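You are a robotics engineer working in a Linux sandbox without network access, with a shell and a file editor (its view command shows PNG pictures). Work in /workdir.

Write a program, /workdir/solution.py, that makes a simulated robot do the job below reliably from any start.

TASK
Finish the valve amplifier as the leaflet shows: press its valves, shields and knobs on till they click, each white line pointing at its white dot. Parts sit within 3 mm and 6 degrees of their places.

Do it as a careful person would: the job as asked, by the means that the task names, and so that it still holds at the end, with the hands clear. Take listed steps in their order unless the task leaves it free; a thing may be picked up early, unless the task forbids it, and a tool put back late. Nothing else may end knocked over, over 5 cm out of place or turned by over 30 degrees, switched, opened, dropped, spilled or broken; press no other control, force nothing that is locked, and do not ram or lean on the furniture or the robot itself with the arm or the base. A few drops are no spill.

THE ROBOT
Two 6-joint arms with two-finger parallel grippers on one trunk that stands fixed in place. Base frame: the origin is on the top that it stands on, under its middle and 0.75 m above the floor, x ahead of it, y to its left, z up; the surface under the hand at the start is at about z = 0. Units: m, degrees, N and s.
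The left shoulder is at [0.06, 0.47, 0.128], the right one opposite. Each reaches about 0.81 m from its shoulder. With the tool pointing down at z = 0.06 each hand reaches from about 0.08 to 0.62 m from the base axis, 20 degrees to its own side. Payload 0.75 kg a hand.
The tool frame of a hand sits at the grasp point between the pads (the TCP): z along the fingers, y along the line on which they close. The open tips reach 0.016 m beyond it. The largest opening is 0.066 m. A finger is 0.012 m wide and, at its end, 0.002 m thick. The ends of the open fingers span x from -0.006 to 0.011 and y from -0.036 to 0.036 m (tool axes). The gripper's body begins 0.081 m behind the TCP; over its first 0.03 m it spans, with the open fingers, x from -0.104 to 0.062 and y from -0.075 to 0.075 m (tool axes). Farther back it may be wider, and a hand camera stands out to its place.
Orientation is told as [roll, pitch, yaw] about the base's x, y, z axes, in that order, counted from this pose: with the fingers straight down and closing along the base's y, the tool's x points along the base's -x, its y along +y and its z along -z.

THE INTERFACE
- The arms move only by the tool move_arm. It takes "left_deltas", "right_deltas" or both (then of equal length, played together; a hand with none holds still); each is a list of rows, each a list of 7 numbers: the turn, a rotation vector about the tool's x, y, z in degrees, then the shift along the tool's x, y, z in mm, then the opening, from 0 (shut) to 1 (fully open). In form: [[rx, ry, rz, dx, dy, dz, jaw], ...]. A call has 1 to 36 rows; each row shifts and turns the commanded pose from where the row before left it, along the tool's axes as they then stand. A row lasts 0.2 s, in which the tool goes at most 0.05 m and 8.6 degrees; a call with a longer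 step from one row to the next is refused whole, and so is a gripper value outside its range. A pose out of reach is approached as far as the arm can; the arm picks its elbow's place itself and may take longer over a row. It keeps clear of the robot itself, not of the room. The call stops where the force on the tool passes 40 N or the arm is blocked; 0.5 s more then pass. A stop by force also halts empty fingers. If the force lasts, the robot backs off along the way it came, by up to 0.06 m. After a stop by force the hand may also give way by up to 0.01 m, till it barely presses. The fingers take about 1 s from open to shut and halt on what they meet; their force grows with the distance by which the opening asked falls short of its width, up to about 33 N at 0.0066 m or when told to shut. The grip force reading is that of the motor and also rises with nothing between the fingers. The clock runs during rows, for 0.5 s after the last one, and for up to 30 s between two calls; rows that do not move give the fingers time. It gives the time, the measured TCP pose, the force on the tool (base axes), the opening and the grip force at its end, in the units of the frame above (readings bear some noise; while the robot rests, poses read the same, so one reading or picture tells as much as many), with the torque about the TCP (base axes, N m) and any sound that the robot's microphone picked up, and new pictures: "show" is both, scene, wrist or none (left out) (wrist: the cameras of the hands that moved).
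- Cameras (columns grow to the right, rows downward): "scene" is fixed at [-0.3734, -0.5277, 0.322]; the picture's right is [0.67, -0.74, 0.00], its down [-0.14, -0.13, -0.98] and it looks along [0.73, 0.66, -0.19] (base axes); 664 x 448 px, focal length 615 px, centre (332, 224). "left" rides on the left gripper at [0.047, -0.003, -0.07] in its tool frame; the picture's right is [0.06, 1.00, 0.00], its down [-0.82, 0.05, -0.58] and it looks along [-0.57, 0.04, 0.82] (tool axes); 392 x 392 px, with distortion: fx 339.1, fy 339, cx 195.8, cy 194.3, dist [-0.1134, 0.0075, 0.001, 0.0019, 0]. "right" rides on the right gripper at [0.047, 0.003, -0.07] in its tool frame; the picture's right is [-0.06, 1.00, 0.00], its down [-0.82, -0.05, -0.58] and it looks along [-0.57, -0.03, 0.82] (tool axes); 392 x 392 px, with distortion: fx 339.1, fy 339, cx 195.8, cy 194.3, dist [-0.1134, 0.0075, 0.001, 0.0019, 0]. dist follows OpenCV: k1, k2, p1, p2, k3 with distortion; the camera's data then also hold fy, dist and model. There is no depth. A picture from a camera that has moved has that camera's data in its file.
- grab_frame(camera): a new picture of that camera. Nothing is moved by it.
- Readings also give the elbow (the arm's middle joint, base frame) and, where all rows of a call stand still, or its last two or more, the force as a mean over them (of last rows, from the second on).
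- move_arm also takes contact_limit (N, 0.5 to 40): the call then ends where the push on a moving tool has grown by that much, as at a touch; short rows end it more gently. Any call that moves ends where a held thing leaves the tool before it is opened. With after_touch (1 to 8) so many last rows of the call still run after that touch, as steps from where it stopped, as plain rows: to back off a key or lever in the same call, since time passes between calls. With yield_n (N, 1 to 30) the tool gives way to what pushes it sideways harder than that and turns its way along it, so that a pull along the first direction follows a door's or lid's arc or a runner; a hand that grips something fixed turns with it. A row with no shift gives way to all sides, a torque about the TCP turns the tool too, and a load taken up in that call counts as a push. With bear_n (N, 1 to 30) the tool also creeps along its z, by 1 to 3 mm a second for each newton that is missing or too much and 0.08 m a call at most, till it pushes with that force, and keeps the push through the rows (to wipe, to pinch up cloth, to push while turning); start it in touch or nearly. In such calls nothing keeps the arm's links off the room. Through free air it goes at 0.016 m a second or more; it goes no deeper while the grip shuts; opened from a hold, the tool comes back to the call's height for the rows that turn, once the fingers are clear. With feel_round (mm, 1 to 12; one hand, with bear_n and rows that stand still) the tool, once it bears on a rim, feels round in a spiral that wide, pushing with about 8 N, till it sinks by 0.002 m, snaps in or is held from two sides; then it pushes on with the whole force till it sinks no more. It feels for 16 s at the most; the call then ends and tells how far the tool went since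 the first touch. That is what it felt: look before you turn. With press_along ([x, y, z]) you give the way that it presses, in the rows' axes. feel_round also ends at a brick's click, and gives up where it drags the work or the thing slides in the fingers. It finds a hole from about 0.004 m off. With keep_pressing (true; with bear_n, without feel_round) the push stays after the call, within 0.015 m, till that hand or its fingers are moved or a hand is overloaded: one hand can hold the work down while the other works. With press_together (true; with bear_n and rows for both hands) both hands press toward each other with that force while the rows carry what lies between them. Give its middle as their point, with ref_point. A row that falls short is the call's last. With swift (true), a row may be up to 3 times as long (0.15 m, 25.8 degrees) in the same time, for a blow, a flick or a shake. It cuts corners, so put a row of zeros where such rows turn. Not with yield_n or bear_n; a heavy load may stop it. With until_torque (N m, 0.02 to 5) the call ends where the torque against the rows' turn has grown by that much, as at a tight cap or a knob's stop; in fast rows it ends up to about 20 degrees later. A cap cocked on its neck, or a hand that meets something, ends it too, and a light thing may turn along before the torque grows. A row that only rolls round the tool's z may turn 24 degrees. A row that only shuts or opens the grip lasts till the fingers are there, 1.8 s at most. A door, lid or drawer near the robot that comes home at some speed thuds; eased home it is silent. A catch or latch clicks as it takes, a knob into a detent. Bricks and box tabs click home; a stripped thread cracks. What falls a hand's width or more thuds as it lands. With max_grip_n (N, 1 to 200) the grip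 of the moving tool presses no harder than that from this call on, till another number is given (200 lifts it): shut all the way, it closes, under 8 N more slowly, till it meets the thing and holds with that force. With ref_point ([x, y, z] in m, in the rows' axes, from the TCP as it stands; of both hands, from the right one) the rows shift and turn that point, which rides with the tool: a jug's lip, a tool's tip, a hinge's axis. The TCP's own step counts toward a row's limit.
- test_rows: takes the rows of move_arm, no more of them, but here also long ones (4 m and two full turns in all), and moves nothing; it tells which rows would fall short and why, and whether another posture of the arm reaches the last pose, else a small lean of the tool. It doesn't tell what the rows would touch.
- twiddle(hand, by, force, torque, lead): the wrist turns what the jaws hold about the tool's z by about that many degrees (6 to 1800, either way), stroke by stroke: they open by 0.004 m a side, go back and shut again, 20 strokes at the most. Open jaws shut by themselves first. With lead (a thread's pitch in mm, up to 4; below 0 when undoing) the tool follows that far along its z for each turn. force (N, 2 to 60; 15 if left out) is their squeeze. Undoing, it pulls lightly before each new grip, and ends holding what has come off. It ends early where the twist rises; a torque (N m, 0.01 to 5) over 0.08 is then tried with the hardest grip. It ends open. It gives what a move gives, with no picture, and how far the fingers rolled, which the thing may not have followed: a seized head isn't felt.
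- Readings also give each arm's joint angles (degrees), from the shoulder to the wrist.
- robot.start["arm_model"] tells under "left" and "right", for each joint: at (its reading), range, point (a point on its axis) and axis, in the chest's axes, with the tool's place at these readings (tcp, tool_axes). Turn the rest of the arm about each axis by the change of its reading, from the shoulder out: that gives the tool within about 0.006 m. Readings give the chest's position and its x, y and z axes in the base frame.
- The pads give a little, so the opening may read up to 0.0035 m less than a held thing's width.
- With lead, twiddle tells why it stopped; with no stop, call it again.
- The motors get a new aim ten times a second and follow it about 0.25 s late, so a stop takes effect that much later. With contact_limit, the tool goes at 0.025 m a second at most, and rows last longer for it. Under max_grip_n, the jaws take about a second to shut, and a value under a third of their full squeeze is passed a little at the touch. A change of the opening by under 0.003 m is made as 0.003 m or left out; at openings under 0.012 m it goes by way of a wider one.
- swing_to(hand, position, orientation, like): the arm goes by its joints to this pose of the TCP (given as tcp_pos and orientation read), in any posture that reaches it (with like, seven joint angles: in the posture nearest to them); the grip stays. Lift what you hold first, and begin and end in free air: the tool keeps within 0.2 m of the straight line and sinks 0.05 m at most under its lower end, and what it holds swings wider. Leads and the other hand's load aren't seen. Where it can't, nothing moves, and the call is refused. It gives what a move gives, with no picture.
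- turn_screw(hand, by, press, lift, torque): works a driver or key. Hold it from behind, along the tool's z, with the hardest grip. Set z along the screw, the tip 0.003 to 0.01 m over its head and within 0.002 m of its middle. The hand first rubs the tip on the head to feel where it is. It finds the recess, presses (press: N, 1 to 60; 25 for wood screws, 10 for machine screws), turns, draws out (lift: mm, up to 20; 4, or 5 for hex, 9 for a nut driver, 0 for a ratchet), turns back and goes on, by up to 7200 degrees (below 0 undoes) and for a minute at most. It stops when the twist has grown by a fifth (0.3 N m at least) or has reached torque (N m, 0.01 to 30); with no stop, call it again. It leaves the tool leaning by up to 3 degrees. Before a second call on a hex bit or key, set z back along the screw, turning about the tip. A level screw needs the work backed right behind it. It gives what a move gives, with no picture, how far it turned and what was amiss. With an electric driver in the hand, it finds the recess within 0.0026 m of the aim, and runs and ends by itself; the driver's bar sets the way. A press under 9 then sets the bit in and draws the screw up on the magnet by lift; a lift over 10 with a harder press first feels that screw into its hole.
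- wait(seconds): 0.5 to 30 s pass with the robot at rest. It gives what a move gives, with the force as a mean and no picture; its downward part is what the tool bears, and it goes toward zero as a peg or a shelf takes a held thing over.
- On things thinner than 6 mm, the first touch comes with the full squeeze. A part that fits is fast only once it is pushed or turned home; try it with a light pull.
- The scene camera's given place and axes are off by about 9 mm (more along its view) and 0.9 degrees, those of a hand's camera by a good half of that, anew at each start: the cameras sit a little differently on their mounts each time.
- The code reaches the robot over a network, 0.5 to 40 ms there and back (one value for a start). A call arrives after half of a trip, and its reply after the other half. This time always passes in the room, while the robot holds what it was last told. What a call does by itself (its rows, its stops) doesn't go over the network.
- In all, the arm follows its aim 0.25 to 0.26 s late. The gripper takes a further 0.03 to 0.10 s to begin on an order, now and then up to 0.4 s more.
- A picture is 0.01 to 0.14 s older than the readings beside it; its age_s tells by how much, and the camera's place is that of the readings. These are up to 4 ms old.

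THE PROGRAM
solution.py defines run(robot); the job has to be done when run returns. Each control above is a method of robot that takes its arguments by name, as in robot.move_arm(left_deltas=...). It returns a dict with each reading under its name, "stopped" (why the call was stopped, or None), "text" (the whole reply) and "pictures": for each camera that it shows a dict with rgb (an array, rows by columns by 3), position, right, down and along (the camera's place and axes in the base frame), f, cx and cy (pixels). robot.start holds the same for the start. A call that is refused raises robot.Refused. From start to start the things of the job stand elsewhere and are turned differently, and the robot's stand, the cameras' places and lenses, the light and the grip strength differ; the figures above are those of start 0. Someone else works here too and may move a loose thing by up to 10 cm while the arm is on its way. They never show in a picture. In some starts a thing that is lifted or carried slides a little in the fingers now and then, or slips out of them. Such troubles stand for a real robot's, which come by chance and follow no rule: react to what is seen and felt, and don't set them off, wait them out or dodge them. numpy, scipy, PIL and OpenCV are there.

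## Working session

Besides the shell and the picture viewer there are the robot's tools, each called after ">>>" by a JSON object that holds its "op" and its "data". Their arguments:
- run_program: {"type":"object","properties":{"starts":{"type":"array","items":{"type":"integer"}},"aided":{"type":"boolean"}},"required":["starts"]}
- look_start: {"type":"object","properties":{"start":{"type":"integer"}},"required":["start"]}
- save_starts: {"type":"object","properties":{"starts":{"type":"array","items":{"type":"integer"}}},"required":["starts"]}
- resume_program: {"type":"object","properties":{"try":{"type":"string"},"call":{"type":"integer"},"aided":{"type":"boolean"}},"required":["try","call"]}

Start 0 reads:
clock: 0.0
left_tcp_pos: [0.2977, 0.191, 0.2722]
left_orientation: [0.6, 0.4, -0.2]
left_ft_force: [1.0, 0.6, 0.4]
left_ft_torque: [0.02, 0.02, 0.0]
left_width: 0.0659
left_grip_force: 0.1
left_joint angles: [49.6, 2.6, 0.0, 78.5, -0.1, 99.8, 49.4]
left_elbow: [0.1068, 0.4141, 0.4251]
right_tcp_pos: [0.3448, -0.0756, 0.2403]
right_orientation: [-0.7, 0.5, 0.1]
right_ft_force: [-0.7, -0.7, -0.6]
right_ft_torque: [0.03, 0.0, -0.02]
right_width: 0.0659
right_grip_force: 0.1
right_joint angles: [54.2, 29.9, 0.0, 44.3, 0.0, 106.7, 54.0]
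right_elbow: [0.1779, -0.307, 0.3581]
chest position: [-0.0, 0.0001, 0.1279]
chest axes: [[1.0, 0.0, 0.0], [0.0, 1.0, 0.0], [0.0, 0.0, 1.0]]
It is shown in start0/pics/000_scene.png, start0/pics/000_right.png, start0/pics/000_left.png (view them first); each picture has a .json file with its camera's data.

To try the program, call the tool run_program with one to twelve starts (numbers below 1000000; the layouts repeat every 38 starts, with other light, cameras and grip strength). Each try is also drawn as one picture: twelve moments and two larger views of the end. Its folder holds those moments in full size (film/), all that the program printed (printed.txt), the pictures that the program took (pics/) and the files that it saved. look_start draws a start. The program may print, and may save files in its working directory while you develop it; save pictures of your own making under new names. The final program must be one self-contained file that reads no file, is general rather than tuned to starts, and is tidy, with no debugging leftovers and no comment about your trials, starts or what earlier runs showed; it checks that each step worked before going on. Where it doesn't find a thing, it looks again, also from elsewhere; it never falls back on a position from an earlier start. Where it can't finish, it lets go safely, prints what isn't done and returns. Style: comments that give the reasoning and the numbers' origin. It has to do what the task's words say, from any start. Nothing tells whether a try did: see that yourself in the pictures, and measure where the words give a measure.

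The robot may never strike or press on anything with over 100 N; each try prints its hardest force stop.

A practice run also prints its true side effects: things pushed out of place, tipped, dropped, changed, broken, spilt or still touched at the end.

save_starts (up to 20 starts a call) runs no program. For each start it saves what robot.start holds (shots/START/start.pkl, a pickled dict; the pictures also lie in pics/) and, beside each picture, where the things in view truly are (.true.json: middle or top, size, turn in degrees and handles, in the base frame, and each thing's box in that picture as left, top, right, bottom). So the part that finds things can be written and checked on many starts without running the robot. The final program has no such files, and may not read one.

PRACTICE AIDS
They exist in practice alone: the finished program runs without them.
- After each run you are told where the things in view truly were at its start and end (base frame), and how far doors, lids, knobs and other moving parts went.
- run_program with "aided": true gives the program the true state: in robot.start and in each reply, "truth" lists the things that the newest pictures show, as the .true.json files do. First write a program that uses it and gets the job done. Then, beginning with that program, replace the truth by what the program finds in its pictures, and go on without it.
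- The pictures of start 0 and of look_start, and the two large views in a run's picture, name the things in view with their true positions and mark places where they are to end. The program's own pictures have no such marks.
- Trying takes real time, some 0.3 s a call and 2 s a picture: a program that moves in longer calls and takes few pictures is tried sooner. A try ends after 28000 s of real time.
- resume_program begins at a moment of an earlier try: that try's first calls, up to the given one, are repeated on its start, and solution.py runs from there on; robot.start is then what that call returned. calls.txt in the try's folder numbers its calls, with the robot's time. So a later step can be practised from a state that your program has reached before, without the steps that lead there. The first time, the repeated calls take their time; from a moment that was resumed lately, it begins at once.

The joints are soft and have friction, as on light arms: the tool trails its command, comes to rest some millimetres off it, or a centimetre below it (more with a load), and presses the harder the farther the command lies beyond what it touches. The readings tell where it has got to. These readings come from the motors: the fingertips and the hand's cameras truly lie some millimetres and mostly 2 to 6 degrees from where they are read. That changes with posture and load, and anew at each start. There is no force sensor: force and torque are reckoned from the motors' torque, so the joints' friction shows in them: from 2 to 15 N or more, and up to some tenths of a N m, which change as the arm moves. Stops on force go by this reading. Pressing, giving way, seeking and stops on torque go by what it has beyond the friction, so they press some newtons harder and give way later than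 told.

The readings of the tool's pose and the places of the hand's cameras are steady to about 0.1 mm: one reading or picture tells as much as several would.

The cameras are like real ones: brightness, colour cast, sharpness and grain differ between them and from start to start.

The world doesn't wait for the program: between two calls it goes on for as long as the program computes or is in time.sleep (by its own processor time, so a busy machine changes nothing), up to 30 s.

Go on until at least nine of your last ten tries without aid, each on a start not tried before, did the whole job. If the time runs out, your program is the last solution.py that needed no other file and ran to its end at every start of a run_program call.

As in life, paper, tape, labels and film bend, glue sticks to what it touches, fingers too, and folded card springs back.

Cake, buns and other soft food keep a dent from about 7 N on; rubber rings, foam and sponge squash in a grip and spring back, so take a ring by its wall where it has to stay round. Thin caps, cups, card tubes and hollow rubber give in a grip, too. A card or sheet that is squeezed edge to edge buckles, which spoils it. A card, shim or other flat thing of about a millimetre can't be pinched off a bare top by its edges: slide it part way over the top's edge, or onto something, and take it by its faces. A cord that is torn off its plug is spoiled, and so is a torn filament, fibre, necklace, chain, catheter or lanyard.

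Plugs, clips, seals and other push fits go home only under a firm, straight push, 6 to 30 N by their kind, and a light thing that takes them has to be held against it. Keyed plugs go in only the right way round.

```bash
cd /workdir; ls -laR . | head -50; for f in start0/pics/*.json; do echo $f; cat $f; echo; done; nproc; free -g; python3 -V; python3 -c "import cv2, scipy, numpy; print(cv2.__version__, scipy.__version__, numpy.__version__)"; pip list 2>/dev/null
```

```text
.:
total 16
drwxr-xr-x  4 agent agent 4096 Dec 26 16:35 .
drwxr-xr-x 22 root  root  4096 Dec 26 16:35 ..
drwxr-xr-x  2 agent agent 4096 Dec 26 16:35 pics
drwxr-xr-x  3 agent agent 4096 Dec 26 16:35 start0

./pics:
total 8
drwxr-xr-x 2 agent agent 4096 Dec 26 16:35 .
drwxr-xr-x 4 agent agent 4096 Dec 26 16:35 ..

./start0:
total 12
drwxr-xr-x 3 agent agent 4096 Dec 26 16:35 .
drwxr-xr-x 4 agent agent 4096 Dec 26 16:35 ..
drwxr-xr-x 2 agent agent 4096 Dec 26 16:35 pics

./start0/pics:
total 916
drwxr-xr-x 2 agent agent   4096 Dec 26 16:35 .
drwxr-xr-x 3 agent agent   4096 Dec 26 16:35 ..
-rw-r--r-- 1 agent agent    275 Jan  1  1970 000_left.json
-rw-r--r-- 1 agent agent 246715 Jan  1  1970 000_left.png
-rw-r--r-- 1 agent agent    277 Jan  1  1970 000_right.json
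-rw-r--r-- 1 agent agent 228393 Jan  1  1970 000_right.png
-rw-r--r-- 1 agent agent    197 Jan  1  1970 000_scene.json
-rw-r--r-- 1 agent agent 437641 Jan  1  1970 000_scene.png
start0/pics/000_left.json
{"position": [0.2498, 0.1879, 0.3426], "right": [-0.0557, 0.9984, 0.0114], "down": [0.8206, 0.0393, 0.5701], "along": [0.5688, 0.0412, -0.8215], "f": 339.1, "cx": 195.8, "cy": 194.3, "fy": 339.0, "dist": [-0.1134, 0.0075, 0.001, 0.0019, 0], "model": "radial", "age_s": 0.068}
start0/pics/000_right.json
{"position": [0.2987, -0.0711, 0.3123], "right": [0.0585, 0.9982, -0.0137], "down": [0.8213, -0.0403, 0.569], "along": [0.5674, -0.0446, -0.8223], "f": 339.1, "cx": 195.8, "cy": 194.3, "fy": 339.0, "dist": [-0.1134, 0.0075, 0.001, 0.0019, 0], "model": "radial", "age_s": 0.077}
start0/pics/000_scene.json
{"position": [-0.3734, -0.5277, 0.322], "right": [0.6722, -0.7403, 0.0], "down": [-0.1397, -0.1269, -0.982], "along": [0.727, 0.6602, -0.1887], "f": 615.4, "cx": 332.0, "cy": 224.0, "age_s": 0.091}
2
               total        used        free      shared  buff/cache   available
Mem:               3           0           3           0           0           3
Swap:              0           0           0
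Python 3.13.15
4.12.0 1.16.1 2.3.5
```

View /workdir/start0/pics/000_scene.png

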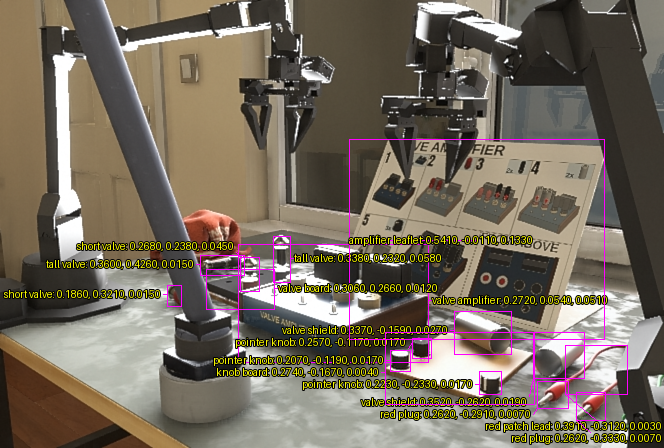

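View /workdir/start0/pics/000_right.png

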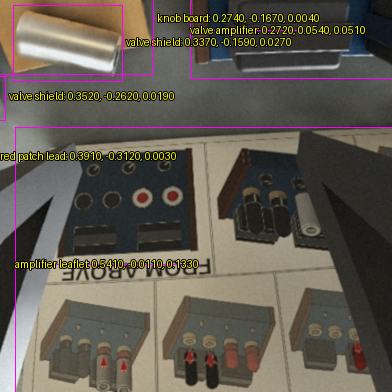

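View /workdir/start0/pics/000_left.png

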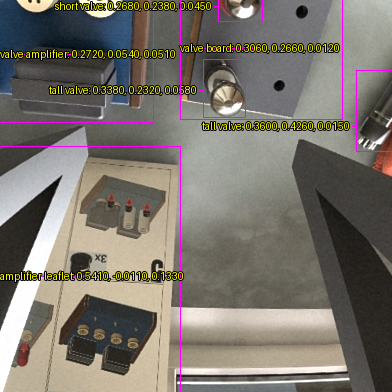

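>>> {"op": "save_starts", "data": {"starts": [0,1,2,3,4,5,6,7,8,9,10,11,12,13,14,15,16,17,18,19]}}

```text
shots/0: start.pkl, pics/000_scene.true.json, pics/000_right.true.json, pics/000_left.true.json
shots/1: start.pkl, pics/000_scene.true.json, pics/000_right.true.json, pics/000_left.true.json
shots/2: start.pkl, pics/000_scene.true.json, pics/000_right.true.json, pics/000_left.true.json
shots/3: start.pkl, pics/000_scene.true.json, pics/000_right.true.json, pics/000_left.true.json
shots/4: start.pkl, pics/000_scene.true.json, pics/000_right.true.json, pics/000_left.true.json
shots/5: start.pkl, pics/000_scene.true.json, pics/000_right.true.json, pics/000_left.true.json
shots/6: start.pkl, pics/000_scene.true.json, pics/000_right.true.json, pics/000_left.true.json
shots/7: start.pkl, pics/000_scene.true.json, pics/000_right.true.json, pics/000_left.true.json
shots/8: start.pkl, pics/000_scene.true.json, pics/000_right.true.json, pics/000_left.true.json
shots/9: start.pkl, pics/000_scene.true.json, pics/000_right.true.json, pics/000_left.true.json
shots/10: start.pkl, pics/000_scene.true.json, pics/000_right.true.json, pics/000_left.true.json
shots/11: start.pkl, pics/000_scene.true.json, pics/000_right.true.json, pics/000_left.true.json
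shots/12: start.pkl, pics/000_scene.true.json, pics/000_right.true.json, pics/000_left.true.json
shots/13: start.pkl, pics/000_scene.true.json, pics/000_right.true.json, pics/000_left.true.json
shots/14: start.pkl, pics/000_scene.true.json, pics/000_right.true.json, pics/000_left.true.json
shots/15: start.pkl, pics/000_scene.true.json, pics/000_right.true.json, pics/000_left.true.json
shots/16: start.pkl, pics/000_scene.true.json, pics/000_right.true.json, pics/000_left.true.json
shots/17: start.pkl, pics/000_scene.true.json, pics/000_right.true.json, pics/000_left.true.json
shots/18: start.pkl, pics/000_scene.true.json, pics/000_right.true.json, pics/000_left.true.json
shots/19: start.pkl, pics/000_scene.true.json, pics/000_right.true.json, pics/000_left.true.json
```

>>> {"op": "look_start", "data": {"start": 1}}

```text
clock: 0.0
left_tcp_pos: [0.312, 0.1656, 0.2415]
left_orientation: [0.7, 0.5, -0.3]
left_ft_force: [0.3, -0.2, 0.4]
left_ft_torque: [-0.02, -0.05, 0.01]
left_width: 0.0659
left_grip_force: 0.1
left_joint angles: [50.4, 7.7, 0.0, 77.7, 0.0, 95.5, 50.1]
left_elbow: [0.123, 0.3941, 0.417]
right_tcp_pos: [0.3307, -0.1213, 0.2403]
right_orientation: [-0.8, 0.6, 0.3]
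right_ft_force: [-0.1, 0.4, 0.7]
right_ft_torque: [0.02, -0.03, 0.03]
right_width: 0.0659
right_grip_force: 0.0
right_joint angles: [52.2, 17.7, 0.0, 63.8, 0.0, 99.5, 51.9]
right_elbow: [0.1509, -0.3529, 0.3959]
chest position: [-0.0001, 0.0, 0.128]
chest axes: [[1.0, 0.0, 0.0], [0.0, 1.0, 0.0], [0.0, 0.0, 1.0]]
pictures: runs/002_start1/pics/000_scene.png, runs/002_start1/pics/000_right.png, runs/002_start1/pics/000_left.png
```

```bash
cd /workdir; ls -R shots/0 runs; cat shots/0/pics/000_scene.true.json; echo; python3 -c "
import pickle
d=pickle.load(open('shots/0/start.pkl','rb'))
for k,v in d.items():
    if k=='pictures':
        for c,p in v.items(): print(c,{a:(b if a!='rgb' else b.shape) for a,b in p.items()})
    else: print(k,repr(v))
"
```

```text
runs:
002_start1

runs/002_start1:
pics

runs/002_start1/pics:
000_left.json
000_left.png
000_right.json
000_right.png
000_scene.json
000_scene.png

shots/0:
pics
start.pkl

shots/0/pics:
000_left.json
000_left.png
000_left.true.json
000_right.json
000_right.png
000_right.true.json
000_scene.json
000_scene.png
000_scene.true.json
{"time_s": 0.0, "things": [{"name": "valve amplifier", "centre": [0.272, 0.054, 0.051], "size": [0.222, 0.184, 0.102], "yaw": -92.0, "tilt": 0, "foot_top_z": [0.0, 0.102], "box": [238, 244, 428, 362]}, {"name": "short valve", "centre": [0.186, 0.321, 0.015], "size": [0.03, 0.03, 0.069], "yaw": 172.0, "tilt": 92, "foot_top_z": [-0.007, 0.036], "box": [167, 285, 181, 306]}, {"name": "short valve", "centre": [0.268, 0.238, 0.045], "size": [0.03, 0.03, 0.069], "yaw": -95.0, "tilt": 0, "foot_top_z": [0.01, 0.079], "box": [240, 257, 259, 291]}, {"name": "tall valve", "centre": [0.36, 0.426, 0.015], "size": [0.03, 0.03, 0.095], "yaw": -106.0, "tilt": 91, "foot_top_z": [-0.005, 0.035], "box": [200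, 255, 244, 275]}, {"name": "tall valve", "centre": [0.338, 0.232, 0.058], "size": [0.03, 0.03, 0.095], "yaw": -95.0, "tilt": 0, "foot_top_z": [0.01, 0.105], "box": [273, 236, 290, 282]}, {"name": "valve shield", "centre": [0.337, -0.159, 0.027], "size": [0.037, 0.037, 0.076], "yaw": 156.0, "tilt": 90, "foot_top_z": [0.008, 0.045], "box": [454, 311, 511, 354]}, {"name": "valve shield", "centre": [0.352, -0.262, 0.019], "size": [0.037, 0.037, 0.076], "yaw": -90.0, "tilt": 90, "foot_top_z": [-0.005, 0.042], "box": [533, 332, 584, 378]}, {"name": "pointer knob", "centre": [0.207, -0.119, 0.017], "size": [0.022, 0.022, 0.018], "yaw": -117.0, "tilt": 0, "foot_top_z": [0.008, 0.026], "box": [390, 350, 410, 371]}, {"name": "pointer knob", "centre": [0.257, -0.117, 0.017], "size": [0.022, 0.022, 0.018], "yaw": -168.0, "tilt": 0, "foot_top_z": [0.008, 0.026], "box": [412, 338, 431, 358]}, {"name": "pointer knob", "centre": [0.223, -0.233, 0.017], "size": [0.022, 0.022, 0.018], "yaw": -47.0, "tilt": 0, "foot_top_z": [0.008, 0.026], "box": [479, 371, 501, 394]}, {"name": "amplifier leaflet", "centre": [0.541, -0.011, 0.133], "size": [0.42, 0.193, 0.265], "yaw": -92.0, "tilt": 0, "foot_top_z": [0.0, 0.265], "box": [349, 139, 604, 339]}, {"name": "knob board", "centre": [0.274, -0.167, 0.004], "size": [0.13, 0.16, 0.008], "yaw": -86.0, "tilt": 0, "foot_top_z": [0.0, 0.008], "box": [385, 332, 534, 404]}, {"name": "valve board", "centre": [0.306, 0.266, 0.012], "size": [0.125, 0.145, 0.023], "yaw": -95.0, "tilt": 0, "foot_top_z": [0.0, 0.023], "box": [206, 269, 274, 309]}, {"name": "red plug", "centre": [0.262, -0.291, 0.007], "size": [0.014, 0.014, 0.073], "yaw": 90.0, "tilt": 90, "foot_top_z": [0.0, 0.014], "box": [537, 381, 568, 408]}, {"name": "red patch lead", "centre": [0.391, -0.312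, 0.003], "corners": [[0.296, -0.333, 0.007], [0.465, -0.335, 0.002], [0.469, -0.299, 0.002], [0.296, -0.291, 0.007]], "top_z": 0.007, "box": [565, 345, 627, 394]}, {"name": "red plug", "centre": [0.262, -0.333, 0.007], "size": [0.014, 0.014, 0.073], "yaw": 90.0, "tilt": 90, "foot_top_z": [0.0, 0.014], "box": [576, 392, 605, 420]}]}
stopped None
text 'clock: 0.0\nleft_tcp_pos: [0.2977, 0.191, 0.2722]\nleft_orientation: [0.6, 0.4, -0.2]\nleft_ft_force: [1.0, 0.6, 0.4]\nleft_ft_torque: [0.02, 0.02, 0.0]\nleft_width: 0.0659\nleft_grip_force: 0.1\nleft_joint angles: [49.6, 2.6, 0.0, 78.5, -0.1, 99.8, 49.4]\nleft_elbow: [0.1068, 0.4141, 0.4251]\nright_tcp_pos: [0.3448, -0.0756, 0.2403]\nright_orientation: [-0.7, 0.5, 0.1]\nright_ft_force: [-0.7, -0.7, -0.6]\nright_ft_torque: [0.03, 0.0, -0.02]\nright_width: 0.0659\nright_grip_force: 0.1\nright_joint angles: [54.2, 29.9, 0.0, 44.3, 0.0, 106.7, 54.0]\nright_elbow: [0.1779, -0.307, 0.3581]\nchest position: [-0.0, 0.0001, 0.1279]\nchest axes: [[1.0, 0.0, 0.0], [0.0, 1.0, 0.0], [0.0, 0.0, 1.0]]'
clock 0.0
left_tcp_pos [0.2977, 0.191, 0.2722]
left_orientation [0.6, 0.4, -0.2]
left_ft_force [1.0, 0.6, 0.4]
left_ft_torque [0.02, 0.02, 0.0]
left_width 0.0659
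left_grip_force 0.1
left_joint angles [49.6, 2.6, 0.0, 78.5, -0.1, 99.8, 49.4]
left_elbow [0.1068, 0.4141, 0.4251]
right_tcp_pos [0.3448, -0.0756, 0.2403]
right_orientation [-0.7, 0.5, 0.1]
right_ft_force [-0.7, -0.7, -0.6]
right_ft_torque [0.03, 0.0, -0.02]
right_width 0.0659
right_grip_force 0.1
right_joint angles [54.2, 29.9, 0.0, 44.3, 0.0, 106.7, 54.0]
right_elbow [0.1779, -0.307, 0.3581]
chest position [-0.0, 0.0001, 0.1279]
chest axes [[1.0, 0.0, 0.0], [0.0, 1.0, 0.0], [0.0, 0.0, 1.0]]
scene {'position': array([-0.3734, -0.5277,  0.322 ]), 'right': array([ 0.6722, -0.7403,  0.    ]), 'down': array([-0.1397, -0.1269, -0.982 ]), 'along': array([ 0.727 ,  0.6602, -0.1887]), 'f': 615.4, 'cx': 332.0, 'cy': 224.0, 'age_s': 0.091, 'rgb': (448, 664, 3)}
right {'position': array([ 0.2987, -0.0711,  0.3123]), 'right': array([ 0.0585,  0.9982, -0.0137]), 'down': array([ 0.8213, -0.0403,  0.569 ]), 'along': array([ 0.5674, -0.0446, -0.8223]), 'f': 339.1, 'cx': 195.8, 'cy': 194.3, 'fy': 339.0, 'dist': array([-0.1134,  0.0075,  0.001 ,  0.0019,  0.    ]), 'model': 'radial', 'age_s': 0.077, 'rgb': (392, 392, 3)}
left {'position': array([0.2498, 0.1879, 0.3426]), 'right': array([-0.0557,  0.9984,  0.0114]), 'down': array([0.8206, 0.0393, 0.5701]), 'along': array([ 0.5688,  0.0412, -0.8215]), 'f': 339.1, 'cx': 195.8, 'cy': 194.3, 'fy': 339.0, 'dist': array([-0.1134,  0.0075,  0.001 ,  0.0019,  0.    ]), 'model': 'radial', 'age_s': 0.068, 'rgb': (392, 392, 3)}
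arm_model {'left': {'at': [49.65, 2.55, 0.0, 78.46, -0.09, 99.77, 49.42], 'range': [[-175.0, 175.0], [-104.0, 70.0], [0.0, 0.0], [2.0, 178.0], [-175.0, 175.0], [-105.0, 126.0], [-175.0, 175.0]], 'point': [[0.06, 0.47, -0.048], [0.06, 0.47, 0.0], [0.06, 0.47, 0.0], [0.1072, 0.4145, 0.2971], [0.2351, 0.2639, 0.3283], [0.299, 0.1887, 0.344], [0.2982, 0.1899, 0.2392]], 'axis': [[0.0, 0.0, -1.0], [0.7621, 0.6475, 0.0], [0.0, 0.0, 0.0], [0.7621, 0.6475, 0.0], [-0.6395, 0.7527, -0.1563], [0.7619, 0.6477, 0.0015], [0.0076, -0.0113, 0.9999]], 'slides': [False, False, False, False, False, False, False], 'tcp': [0.2976, 0.1909, 0.1442], 'tool_axes': [[-1.0, 0.0029, 0.0069], [0.003, 0.9999, 0.0113], [-0.0068, 0.0113, -0.9999]]}, 'right': {'at': [54.16, 29.91, 0.0, 44.26, -0.01, 106.74, 53.97], 'range': [[-175.0, 175.0], [-104.0, 70.0], [0.0, 0.0], [2.0, 178.0], [-175.0, 175.0], [-105.0, 126.0], [-175.0, 175.0]], 'point': [[0.06, -0.47, -0.048], [0.06, -0.47, 0.0], [0.06, -0.47, 0.0], [0.1778, -0.3069, 0.2304], [0.2905, -0.1509, 0.2849], [0.3468, -0.0729, 0.3122], [0.3458, -0.0743, 0.2075]], 'axis': [[0.0, 0.0, 1.0], [-0.8106, 0.5855, 0.0], [0.0, 0.0, 0.0], [-0.8106, 0.5855, 0.0], [0.5633, 0.7799, 0.2728], [-0.8106, 0.5856, -0.0002], [-0.0092, -0.013, -0.9999]], 'slides': [False, False, False, False, False, False, False], 'tcp': [0.345, -0.0755, 0.1125], 'tool_axes': [[-1.0, -0.0023, 0.0084], [-0.0025, 0.9999, -0.013], [-0.0084, -0.013, -0.9999]]}}
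```

View /workdir/runs/002_start1/pics/000_scene.png

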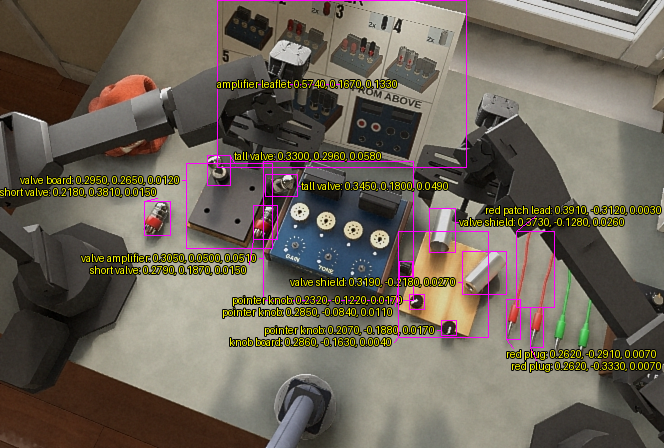

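>>> {"op": "save_starts", "data": {"starts": [20,21,22,23,24,25,26,27,28,29,30,31,32,33,34,35,36,37,38,39]}}

```text
shots/20: start.pkl, pics/000_scene.true.json, pics/000_right.true.json, pics/000_left.true.json
shots/21: start.pkl, pics/000_scene.true.json, pics/000_right.true.json, pics/000_left.true.json
shots/22: start.pkl, pics/000_scene.true.json, pics/000_right.true.json, pics/000_left.true.json
shots/23: start.pkl, pics/000_scene.true.json, pics/000_right.true.json, pics/000_left.true.json
shots/24: start.pkl, pics/000_scene.true.json, pics/000_right.true.json, pics/000_left.true.json
shots/25: start.pkl, pics/000_scene.true.json, pics/000_right.true.json, pics/000_left.true.json
shots/26: start.pkl, pics/000_scene.true.json, pics/000_right.true.json, pics/000_left.true.json
shots/27: start.pkl, pics/000_scene.true.json, pics/000_right.true.json, pics/000_left.true.json
shots/28: start.pkl, pics/000_scene.true.json, pics/000_right.true.json, pics/000_left.true.json
shots/29: start.pkl, pics/000_scene.true.json, pics/000_right.true.json, pics/000_left.true.json
shots/30: start.pkl, pics/000_scene.true.json, pics/000_right.true.json, pics/000_left.true.json
shots/31: start.pkl, pics/000_scene.true.json, pics/000_right.true.json, pics/000_left.true.json
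shots/32: start.pkl, pics/000_scene.true.json, pics/000_right.true.json, pics/000_left.true.json
shots/33: start.pkl, pics/000_scene.true.json, pics/000_right.true.json, pics/000_left.true.json
shots/34: start.pkl, pics/000_scene.true.json, pics/000_right.true.json, pics/000_left.true.json
shots/35: start.pkl, pics/000_scene.true.json, pics/000_right.true.json, pics/000_left.true.json
shots/36: start.pkl, pics/000_scene.true.json, pics/000_right.true.json, pics/000_left.true.json
shots/37: start.pkl, pics/000_scene.true.json, pics/000_right.true.json, pics/000_left.true.json
shots/38: start.pkl, pics/000_scene.true.json, pics/000_right.true.json, pics/000_left.true.json
shots/39: start.pkl, pics/000_scene.true.json, pics/000_right.true.json, pics/000_left.true.json
```

```bash
cd /workdir; mkdir -p v; cat > mont.py <<'E'
import pickle,numpy as np,cv2,sys
def L(s): return pickle.load(open(f'shots/{s}/start.pkl','rb'))
for k in range(0,20,6):
    ims=[]
    for s in range(k,k+6):
        try: d=L(s)
        except Exception: ims.append(np.zeros((448,664,3),np.uint8)); continue
        im=d['pictures']['scene']['rgb'][:,:,::-1].copy()
        im=cv2.resize(im,(664,448))
        cv2.putText(im,str(s),(5,25),0,1,(0,255,255),2)
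        ims.append(im)
    cv2.imwrite(f'v/m{k}.png',np.vstack([np.hstack(ims[i:i+2]) for i in (0,2,4)]))
E
python3 mont.py
```

```text
(no output)
```

View /workdir/v/m0.png

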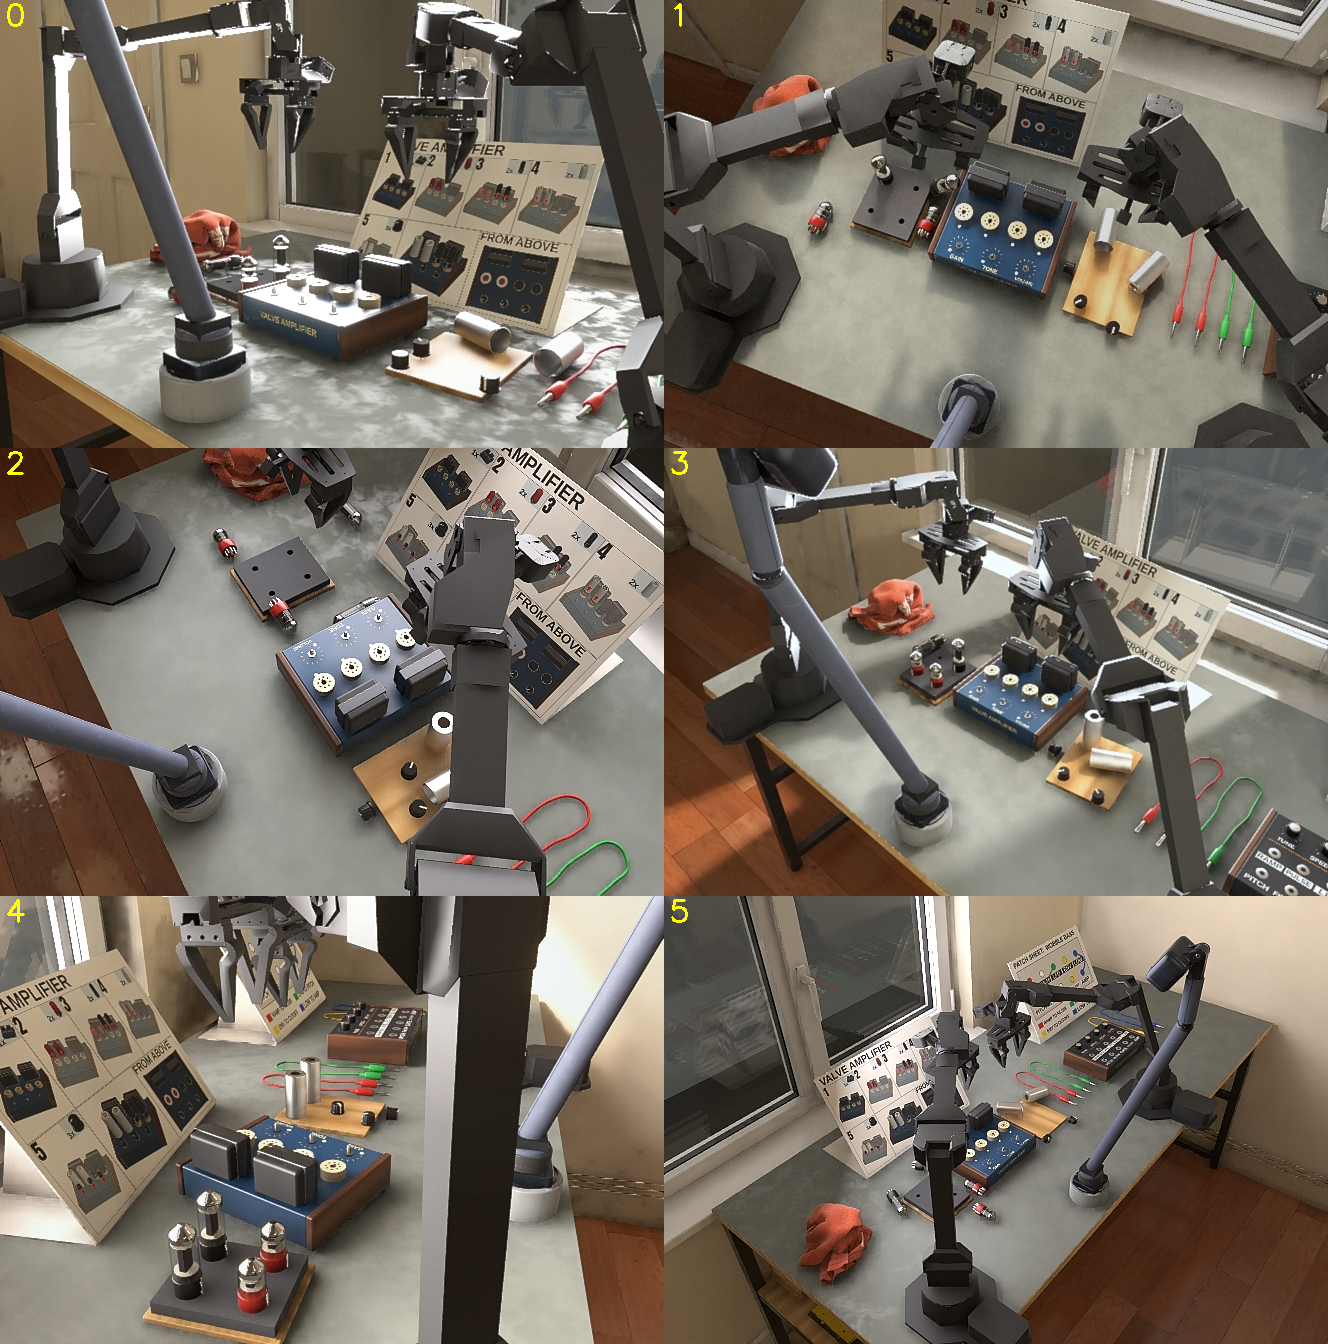

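```bash
cd /workdir; cat > tab.py <<'E'
import json,glob,pickle
for s in range(40):
    th={}
    for c in ('scene','left','right'):
        for t in json.load(open(f'shots/{s}/pics/000_{c}.true.json'))['things']:
            th[(t['name'],tuple(t['centre']))]=t
    d=pickle.load(open(f'shots/{s}/start.pkl','rb'))
    out=[]
    ab={'valve amplifier':'AMP','short valve':'sv','tall valve':'tv','valve shield':'sh','pointer knob':'kn','amplifier leaflet':'LF','knob board':'KB','valve board':'VB'}
    for (n,c),t in sorted(th.items()):
        if n in ab:
            out.append(f"{ab[n]}({c[0]*1000:.0f},{c[1]*1000:.0f},{c[2]*1000:.0f} y{t['yaw']:.0f} t{t['tilt']})")
    print(s,' '.join(out))
E
python3 tab.py
```

```text
0 LF(541,-11,133 y-92 t0) KB(274,-167,4 y-86 t0) kn(207,-119,17 y-117 t0) kn(223,-233,17 y-47 t0) kn(257,-117,17 y-168 t0) sv(186,321,15 y172 t92) sv(268,238,45 y-95 t0) tv(338,232,58 y-95 t0) tv(360,426,15 y-106 t91) AMP(272,54,51 y-92 t0) VB(306,266,12 y-95 t0) sh(337,-159,27 y156 t90) sh(352,-262,19 y-90 t90)
1 LF(574,167,133 y-87 t0) KB(286,-163,4 y-92 t0) kn(207,-188,17 y-43 t0) kn(232,-122,17 y-92 t0) kn(285,-84,11 y177 t88) sv(218,381,15 y97 t92) sv(279,187,15 y-82 t92) tv(330,296,58 y-90 t0) tv(345,180,49 y75 t34) AMP(305,50,51 y-90 t0) VB(295,265,12 y-90 t0) sh(319,-218,27 y65 t90) sh(373,-128,26 y3 t102)
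2 LF(578,30,133 y-84 t0) KB(295,-162,4 y-90 t0) kn(198,-164,11 y-89 t88) kn(262,-198,17 y89 t0) kn(283,-146,17 y170 t0) sv(242,382,15 y179 t92) sv(255,185,20 y-49 t105) tv(366,129,15 y90 t91) tv(471,342,15 y5 t91) AMP(313,22,51 y-180 t0) VB(295,265,12 y-90 t0) sh(323,-192,27 y87 t90) sh(345,-128,46 y-90 t0)
3 LF(584,-2,133 y-97 t0) KB(304,-153,4 y-81 t0) kn(240,-202,17 y-161 t0) kn(244,-123,17 y-81 t0) kn(286,-69,11 y-7 t88) sv(260,234,45 y-90 t0) sv(260,296,45 y-90 t0) tv(330,234,58 y-90 t0) tv(354,359,15 y82 t91) AMP(345,69,51 y-87 t0) VB(295,265,12 y-90 t0) sh(321,-174,27 y-58 t90) sh(348,-112,46 y-81 t0)
4 LF(595,32,133 y-85 t0) KB(309,-192,4 y-94 t0) kn(205,-204,11 y89 t88) kn(237,-163,17 y163 t0) kn(297,-191,17 y-94 t0) sv(260,234,45 y-90 t0) sv(260,296,45 y-90 t0) tv(330,234,58 y-90 t0) tv(330,296,58 y-90 t0) AMP(306,58,51 y-19 t0) VB(295,265,12 y-90 t0) sh(356,-229,46 y-94 t0) sh(361,-161,46 y-94 t0)
5 LF(589,115,133 y-91 t0) KB(295,-162,4 y-90 t0) kn(193,-219,11 y88 t88) kn(205,-102,13 y-86 t27) sv(164,228,15 y87 t92) sv(241,178,15 y-87 t92) tv(362,342,15 y-120 t91) tv(392,195,15 y-61 t91) AMP(305,50,51 y-90 t0) VB(295,265,12 y-90 t0) sh(347,-240,24 y-157 t81) sh(366,-134,26 y115 t89)
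6 LF(553,28,133 y-90 t0) KB(295,-162,4 y-90 t0) kn(240,-202,17 y-90 t0) kn(256,-106,17 y92 t0) kn(280,-151,17 y38 t0) sv(260,234,45 y-90 t0) sv(268,345,15 y75 t92) tv(319,376,15 y-173 t91) tv(443,262,15 y-179 t91) AMP(279,46,51 y5 t0) VB(295,265,12 y-90 t0) sh(314,-270,18 y-93 t90) sh(355,-142,27 y135 t90)
7 LF(558,120,133 y-98 t0) KB(292,-214,4 y-86 t0) kn(212,-134,11 y9 t88) kn(219,-255,17 y105 t0) kn(279,-156,17 y11 t0) sv(265,114,15 y-94 t92) sv(288,294,15 y72 t92) tv(330,246,58 y-90 t0) tv(345,124,15 y-120 t91) AMP(272,5,51 y-4 t0) VB(295,215,12 y-90 t0) sh(365,-115,18 y94 t90) sh(388,-291,19 y-92 t90)
8 kn(242,-30,17 y-93 t0) kn(247,-75,17 y5 t0) kn(293,15,11 y-12 t88) sv(204,403,15 y172 t92) sv(285,286,38 y165 t31) tv(329,531,15 y-92 t91) tv(379,290,15 y-65 t90) AMP(305,150,51 y-90 t0) sh(343,-109,46 y-93 t0) sh(388,-51,24 y60 t100)
9 LF(571,-39,133 y-88 t0) KB(310,-162,4 y-79 t0) kn(208,-236,9 y21 t0) kn(230,-161,17 y154 t0) kn(309,-131,17 y7 t0) sv(143,353,15 y-15 t92) sv(260,234,45 y-90 t0) tv(330,234,58 y-90 t0) tv(397,289,15 y-8 t90) AMP(321,62,51 y86 t0) VB(295,265,12 y-90 t0) sh(352,-119,46 y-79 t0) sh(371,-248,18 y-106 t90)
10 LF(564,125,133 y-86 t0) KB(288,-171,4 y-81 t0) kn(218,-121,17 y-50 t0) kn(232,-191,17 y-115 t0) kn(283,-147,17 y-173 t0) sv(266,237,45 y-91 t0) sv(268,299,45 y-91 t0) tv(326,187,15 y-94 t91) tv(343,345,15 y-102 t91) AMP(305,50,51 y-90 t0) VB(302,267,12 y-91 t0) sh(351,-229,26 y-22 t102) sh(353,-118,26 y165 t91)
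11 LF(550,-15,133 y-97 t0) KB(260,-149,4 y-101 t0) kn(207,-202,17 y-165 t0) kn(209,-155,17 y56 t0) kn(265,-95,17 y-164 t0) sv(244,377,15 y13 t92) sv(269,241,45 y-87 t0) tv(335,306,58 y-87 t0) tv(338,244,58 y-87 t0) AMP(276,60,51 y13 t0) VB(302,273,12 y-87 t0) sh(263,-200,27 y140 t90) sh(407,-143,19 y154 t90)
12 LF(553,-109,133 y-83 t0) KB(313,-258,4 y-88 t0) kn(237,-322,17 y-53 t0) kn(245,-209,17 y-37 t0) kn(295,-279,17 y-85 t0) sv(260,196,45 y-90 t0) sv(301,85,38 y148 t29) tv(330,196,58 y-90 t0) tv(373,80,15 y-84 t91) AMP(305,-50,51 y-90 t0) VB(295,165,12 y-90 t0) sh(355,-251,27 y-153 t90) sh(358,-371,19 y-82 t90)
13 LF(563,-42,133 y-82 t0) KB(293,-164,4 y-96 t0) kn(224,-194,17 y175 t0) kn(242,-119,17 y-96 t0) kn(282,-116,17 y12 t0) sv(260,234,45 y-90 t0) sv(260,296,45 y-90 t0) tv(342,176,15 y-90 t91) tv(460,284,15 y179 t91) AMP(305,50,51 y-90 t0) VB(295,265,12 y-90 t0) sh(366,-131,26 y-165 t90) sh(379,-201,25 y-65 t101)
14 LF(542,157,133 y-98 t0) KB(295,-162,4 y-90 t0) kn(246,-158,17 y-11 t0) kn(257,-107,17 y-29 t0) kn(302,-86,13 y79 t26) sv(232,359,15 y106 t92) sv(247,180,15 y-102 t92) tv(330,234,58 y-90 t0) tv(330,296,58 y-90 t0) AMP(305,50,51 y-90 t0) VB(295,265,12 y-90 t0) sh(345,-128,46 y-90 t0) sh(470,-243,19 y162 t90)
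15 LF(578,61,133 y-93 t0) KB(306,-163,4 y-86 t0) kn(235,-191,17 y-79 t0) kn(294,-168,17 y57 t0) kn(309,-105,17 y-179 t0) sv(155,328,15 y81 t92) sv(170,257,15 y176 t92) tv(325,228,58 y-94 t0) tv(330,289,58 y-94 t0) AMP(317,46,51 y98 t0) VB(292,261,12 y-94 t0) sh(354,-125,46 y-86 t0) sh(371,-234,24 y-165 t82)
16 LF(573,37,133 y-92 t0) KB(310,-106,4 y-98 t0) kn(221,-91,13 y165 t25) kn(245,-130,17 y-75 t0) kn(312,-120,17 y29 t0) sv(181,343,15 y-106 t92) sv(248,403,15 y87 t92) tv(330,346,58 y-90 t0) tv(489,308,15 y5 t91) AMP(271,98,51 y177 t0) VB(295,315,12 y-90 t0) sh(324,-199,18 y-111 t90) sh(386,-28,19 y77 t90)
17 LF(579,-18,133 y-97 t0) KB(295,-162,4 y-90 t0) kn(223,-192,17 y12 t0) kn(224,-99,17 y42 t0) kn(283,-162,17 y-90 t0) sv(158,232,15 y26 t92) sv(260,296,45 y-90 t0) tv(318,182,15 y-101 t91) tv(478,292,15 y-3 t91) AMP(305,50,51 y-90 t0) VB(295,265,12 y-90 t0) sh(306,-102,26 y163 t90) sh(346,-233,25 y-25 t100)
18 LF(584,83,133 y-85 t0) KB(287,-171,4 y-97 t0) kn(207,-225,17 y-24 t0) kn(237,-124,17 y-97 t0) kn(284,-130,17 y86 t0) sv(198,152,15 y80 t92) sv(239,384,15 y9 t92) tv(307,173,42 y-64 t48) tv(366,373,15 y177 t91) AMP(355,32,51 y-89 t0) VB(295,265,12 y-90 t0) sh(340,-143,46 y-97 t0) sh(348,-212,26 y-166 t91)
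19 LF(542,-128,133 y-95 t0) KB(295,-262,4 y-90 t0) kn(223,-336,13 y16 t33) kn(240,-222,17 y-90 t0) kn(274,-277,17 y16 t0) sv(125,306,15 y133 t92) sv(260,134,45 y-90 t0) tv(377,190,48 y-180 t0) tv(457,108,15 y174 t90) AMP(305,-50,51 y-90 t0) VB(295,165,12 y-90 t0) sh(305,-207,26 y167 t89) sh(353,-304,26 y-158 t89)
20 LF(564,72,133 y-92 t0) KB(303,-153,4 y-91 t0) kn(238,-169,17 y146 t0) kn(248,-113,17 y-91 t0) kn(291,-153,17 y-91 t0) sv(260,296,45 y-90 t0) sv(277,182,33 y-141 t47) tv(330,296,58 y-90 t0) tv(451,208,15 y170 t91) AMP(311,41,51 y-89 t0) VB(295,265,12 y-90 t0) sh(339,-236,19 y-94 t90) sh(378,-122,26 y107 t91)
21 LF(538,114,133 y-82 t0) KB(281,-154,4 y-99 t0) kn(216,-88,17 y89 t0) kn(220,-186,17 y-99 t0) kn(269,-152,17 y-99 t0) sv(240,414,15 y-79 t92) sv(260,234,45 y-90 t0) tv(341,180,49 y-7 t34) tv(341,378,15 y0 t91) AMP(305,50,51 y-90 t0) VB(295,265,12 y-90 t0) sh(279,-201,26 y135 t91) sh(353,-80,18 y88 t90)
22 LF(593,57,133 y-98 t0) KB(302,-162,4 y-98 t0) kn(196,-182,11 y65 t88) kn(279,-101,17 y-65 t0) kn(290,-160,17 y-98 t0) sv(230,343,15 y-103 t92) sv(234,181,15 y-89 t92) tv(330,234,58 y-90 t0) tv(470,322,15 y-179 t91) AMP(314,48,51 y2 t0) VB(295,265,12 y-90 t0) sh(323,-213,26 y178 t89) sh(356,-135,46 y-98 t0)
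23 LF(521,-55,133 y-99 t0) KB(214,-270,4 y-94 t0) kn(159,-270,17 y27 t0) kn(162,-226,17 y-94 t0) kn(207,-219,17 y34 t0) sv(210,134,45 y-90 t0) sv(210,196,45 y-90 t0) tv(291,288,15 y13 t91) tv(366,159,15 y89 t91) AMP(268,-26,51 y-89 t0) VB(245,165,12 y-90 t0) sh(217,-277,27 y144 t90) sh(263,-223,26 y-102 t90)
24 LF(588,74,133 y-83 t0) KB(295,-162,4 y-90 t0) kn(206,-95,13 y-112 t34) kn(298,-117,17 y32 t0) sv(262,233,45 y-90 t0) sv(298,361,15 y66 t92) tv(332,234,58 y-90 t0) tv(371,365,15 y86 t91) AMP(307,37,51 y-174 t0) VB(297,265,12 y-90 t0) sh(345,-128,46 y-90 t0) sh(366,-189,26 y-146 t91)
25 LF(580,87,133 y-90 t0) KB(293,-167,4 y-96 t0) kn(223,-130,17 y148 t0) kn(234,-201,17 y-96 t0) kn(312,-124,17 y8 t0) sv(261,277,45 y-89 t0) sv(262,215,45 y-89 t0) tv(331,278,58 y-89 t0) tv(332,216,58 y-89 t0) AMP(312,71,51 y1 t0) VB(296,246,12 y-89 t0) sh(388,-246,18 y-63 t90) sh(428,-122,19 y-5 t90)
26 LF(579,10,133 y-79 t0) KB(301,-211,4 y-89 t0) kn(245,-172,17 y-89 t0) kn(266,-260,17 y60 t0) kn(289,-211,17 y-89 t0) sv(257,326,15 y173 t92) sv(263,186,45 y-86 t0) tv(329,253,58 y-86 t0) tv(333,192,58 y-86 t0) AMP(320,20,51 y-92 t0) VB(296,220,12 y-86 t0) sh(353,-253,27 y117 t90) sh(453,-153,19 y-179 t90)
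27 LF(548,-136,133 y-88 t0) KB(292,-260,4 y-93 t0) kn(274,-232,17 y161 t0) kn(303,-186,13 y13 t31) sv(153,218,15 y8 t91) sv(268,86,15 y-91 t92) tv(412,245,15 y101 t91) tv(505,138,15 y5 t91) AMP(305,-50,51 y-90 t0) VB(295,165,12 y-90 t0) sh(328,-240,27 y162 t90) sh(345,-334,26 y-102 t102)
28 LF(553,64,133 y-93 t0) KB(308,-162,4 y-77 t0) kn(242,-120,17 y172 t0) kn(275,-176,17 y-173 t0) kn(294,-72,11 y-172 t88) sv(195,238,15 y-173 t91) sv(260,296,45 y-90 t0) tv(323,185,15 y87 t91) tv(330,296,58 y-90 t0) AMP(305,50,51 y-90 t0) VB(295,265,12 y-90 t0) sh(358,-209,26 y-61 t91) sh(367,-127,26 y-119 t91)
29 LF(581,139,133 y-98 t0) KB(295,-167,4 y-104 t0) kn(216,-91,9 y-1 t0) kn(232,-193,17 y-104 t0) kn(288,-154,17 y-106 t0) sv(190,291,15 y-176 t92) sv(271,187,38 y-87 t34) tv(330,296,58 y-90 t0) tv(368,176,15 y-89 t91) AMP(305,50,51 y-90 t0) VB(295,265,12 y-90 t0) sh(317,-208,26 y169 t91) sh(374,-136,26 y98 t91)
30 LF(580,135,133 y-95 t0) KB(298,-164,4 y-97 t0) kn(238,-198,17 y-97 t0) kn(238,-158,17 y176 t0) kn(314,-81,11 y-177 t88) sv(177,231,15 y-172 t91) sv(189,397,15 y-74 t92) tv(330,234,58 y-90 t0) tv(330,296,58 y-90 t0) AMP(351,60,51 y92 t0) VB(295,265,12 y-90 t0) sh(343,-204,46 y-97 t0) sh(368,-108,26 y148 t89)
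31 LF(554,52,133 y-91 t0) KB(301,-125,4 y-85 t0) kn(235,-157,17 y-80 t0) kn(254,-65,17 y109 t0) kn(289,-126,17 y-85 t0) sv(262,284,45 y-90 t0) sv(266,421,15 y-4 t92) tv(332,283,58 y-90 t0) tv(333,345,58 y-90 t0) AMP(301,107,51 y-16 t0) VB(298,314,12 y-90 t0) sh(308,-149,26 y110 t90) sh(361,-74,26 y-137 t90)
32 LF(566,70,133 y-86 t0) KB(301,-157,4 y-91 t0) kn(236,-206,17 y-144 t0) kn(265,-102,17 y147 t0) kn(289,-157,17 y-91 t0) sv(105,203,15 y-177 t92) sv(263,320,45 y-87 t0) tv(336,261,58 y-87 t0) tv(352,429,15 y-92 t91) AMP(320,76,51 y-87 t0) VB(299,291,12 y-87 t0) sh(331,-109,27 y-103 t90) sh(350,-192,46 y-91 t0)
33 LF(574,146,133 y-87 t0) KB(258,-171,4 y-77 t0) kn(213,-222,17 y-77 t0) kn(217,-88,9 y-42 t0) kn(262,-186,17 y-93 t0) sv(205,265,20 y-172 t105) sv(260,296,45 y-90 t0) tv(330,234,58 y-90 t0) tv(330,296,58 y-90 t0) AMP(299,68,51 y-91 t0) VB(295,265,12 y-90 t0) sh(316,-119,26 y162 t91) sh(333,-201,26 y152 t90)
34 LF(592,-39,133 y-83 t0) KB(274,-150,4 y-93 t0) kn(217,-187,17 y-93 t0) kn(221,-107,17 y-93 t0) kn(273,-98,17 y-92 t0) sv(260,234,45 y-90 t0) sv(260,296,45 y-90 t0) tv(330,234,58 y-90 t0) tv(431,329,15 y-169 t91) AMP(307,74,51 y-10 t0) VB(295,265,12 y-90 t0) sh(291,-206,27 y121 t90) sh(325,-119,46 y-93 t0)
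35 LF(544,143,133 y-82 t0) KB(302,-164,4 y-94 t0) kn(248,-158,17 y103 t0) kn(257,-203,17 y142 t0) kn(290,-163,17 y-94 t0) sv(220,182,15 y-91 t91) sv(260,296,45 y-90 t0) tv(330,234,58 y-90 t0) tv(330,296,58 y-90 t0) AMP(305,50,51 y-90 t0) VB(295,265,12 y-90 t0) sh(324,-108,26 y-163 t89) sh(367,-222,26 y-178 t89)
36 kn(235,-16,17 y-85 t0) kn(265,-101,17 y28 t0) kn(295,-25,17 y32 t0) sv(242,448,15 y100 t92) sv(261,333,45 y-92 t0) tv(331,331,58 y-92 t0) tv(335,503,15 y-101 t91) AMP(305,163,51 y-85 t0) sh(340,-14,46 y-85 t0) sh(461,-58,18 y-173 t90)
37 LF(573,76,133 y-94 t0) KB(295,-162,4 y-90 t0) kn(240,-122,17 y-90 t0) kn(241,-214,17 y92 t0) kn(260,-165,17 y-13 t0) sv(260,234,45 y-90 t0) sv(260,296,45 y-90 t0) tv(330,296,58 y-90 t0) tv(441,244,15 y-179 t90) AMP(337,37,51 y-91 t0) VB(295,265,12 y-90 t0) sh(345,-128,46 y-90 t0) sh(372,-210,27 y67 t90)
38 LF(541,-11,133 y-92 t0) KB(274,-167,4 y-86 t0) kn(207,-119,17 y-117 t0) kn(223,-233,17 y-47 t0) kn(257,-117,17 y-168 t0) sv(186,321,15 y172 t92) sv(268,238,45 y-95 t0) tv(338,232,58 y-95 t0) tv(360,426,15 y-106 t91) AMP(272,54,51 y-92 t0) VB(306,266,12 y-95 t0) sh(337,-159,27 y156 t90) sh(352,-262,19 y-90 t90)
39 LF(574,167,133 y-87 t0) KB(286,-163,4 y-92 t0) kn(207,-188,17 y-43 t0) kn(232,-122,17 y-92 t0) kn(285,-84,11 y177 t88) sv(218,381,15 y97 t92) sv(279,188,15 y-82 t92) tv(330,296,58 y-90 t0) tv(345,180,49 y75 t34) AMP(305,50,51 y-90 t0) VB(295,265,12 y-90 t0) sh(319,-218,27 y65 t90) sh(373,-127,26 y3 t102)
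```

```bash
cd /workdir; cat > lib0.py <<'E'
import numpy as np, pickle, time
from scipy.spatial.transform import Rotation as Rot
R0=np.diag([-1.,1,-1])
def rpy2R(o): return Rot.from_euler('xyz',o,degrees=True).as_matrix()@R0
def R2rpy(R): return Rot.from_matrix(R@R0).as_euler('xyz',degrees=True)
np.set_printoptions(precision=4,suppress=True,linewidth=200)
class B:
    def __init__(s,robot):
        s.r=robot; s.last=robot.start; s.cmd={h:s.pose(h) for h in('left','right')}; s.jaw={'left':1.,'right':1.}; s.log=[]
    def pose(s,h): return rpy2R(s.last[h+'_orientation']),np.array(s.last[h+'_tcp_pos'])
    def rows(s,h,R,p,step=0.03,ang=7,jaw=None):
        Ra,pa=s.cmd[h]; rv=Rot.from_matrix(Ra.T@R).as_rotvec(); p=np.array(p)
        n=int(max(1,np.ceil(np.linalg.norm(p-pa)/step),np.ceil(np.degrees(np.linalg.norm(rv))/ang)))
        if jaw is not None: s.jaw[h]=jaw
        out=[];Rc=Ra
        for i in range(n):
            out.append([*np.degrees(rv/n),*(Rc.T@(p-pa)/n*1000),s.jaw[h]]); Rc=Rc@Rot.from_rotvec(rv/n).as_matrix()
        s.cmd[h]=(R,p)
        return [[float(x) for x in r] for r in out]
    def go(s,h,R,p,step=0.03,ang=7,jaw=None,rest=1,**kw):
        rows=s.rows(h,R,p,step,ang,jaw)+[[0,0,0,0,0,0,s.jaw[h]]]*rest
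        for i in range(0,len(rows),36):
            s.last=s.r.move_arm(**{h+'_deltas':rows[i:i+36]},**kw)
        Rm,pm=s.pose(h)
        print(h,'t',s.last['clock'],'cmd',np.array(p),'err mm',(pm-p)*1000,'deg',np.degrees(Rot.from_matrix(Rm@R.T).as_rotvec()),'F',s.last[h+'_ft_force'],'q',s.last[h+'_joint angles'],s.last['stopped'])
        return s.last
    def pic(s,c,tag=''):
        r=s.r.grab_frame(camera=c); s.log.append((tag,c,r,{k:v for k,v in s.last.items() if k!='pictures'})); return r
    def save(s): pickle.dump(s.log,open('log.pkl','wb'))
def look(cam_dir_R): pass
E
cat > e1.py <<'E'
def run(robot):
    b=B(robot)
    print([a for a in dir(robot) if not a.startswith('_')])
    print(robot.start.get('truth'))
    T={}
    b.go('right',rpy2R([0,0,0]),[0.30,-0.25,0.25])
    # camera straight down needs pitch +35
    r=b.go('left',rpy2R([0,35,0]),[0.305,0.05,0.22]); print(r['text'])
    r=b.pic('left'); print({k:v for k,v in r.items() if k!='pictures'})
    b.go('left',rpy2R([0,35,0]),[0.28,0.05,0.14]); b.pic('left')
    b.go('left',rpy2R([0,10,0]),[0.25,0.10,0.13]); b.pic('left')
    b.go('left',rpy2R([0,10,0]),[0.25,0.0,0.13]); b.pic('left')
    b.go('left',rpy2R([0,-30,0]),[0.33,0.17,0.20]); b.pic('left')
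    b.go('left',rpy2R([0,-30,0]),[0.42,0.25,0.19]); b.pic('left')
    b.go('left',rpy2R([0,-30,0]),[0.42,0.09,0.19]); b.pic('left')
    b.go('left',rpy2R([0,-20,0]),[0.44,0.09,0.14]); b.pic('left')
    b.go('left',rpy2R([0,-20,0]),[0.44,0.22,0.14]); b.pic('left')
    b.go('left',rpy2R([0,20,0]),[0.28,0.28,0.2]); b.pic('left')
    b.go('left',rpy2R([0,0,0]),[0.20,0.381,0.06]); b.pic('left')
    b.go('left',rpy2R([0,0,0]),[0.20,0.381,0.13]);
    b.go('left',rpy2R([0,0,0]),[0.28,0.296,0.13]); b.pic('left')
    b.go('left',rpy2R([0,0,0]),[0.26,0.187,0.10]); b.pic('left')
    b.go('right',rpy2R([0,20,0]),[0.28,-0.16,0.17]); b.pic('right')
    b.go('right',rpy2R([0,0,0]),[0.21,-0.15,0.06]); b.pic('right')
    b.go('right',rpy2R([0,0,0]),[0.28,-0.12,0.08]); b.pic('right')
    b.go('right',rpy2R([0,0,0]),[0.28,-0.21,0.08]); b.pic('right')
    b.pic('scene')
    b.save()
E
cat lib0.py e1.py > solution.py
```

```text
(no output)
```

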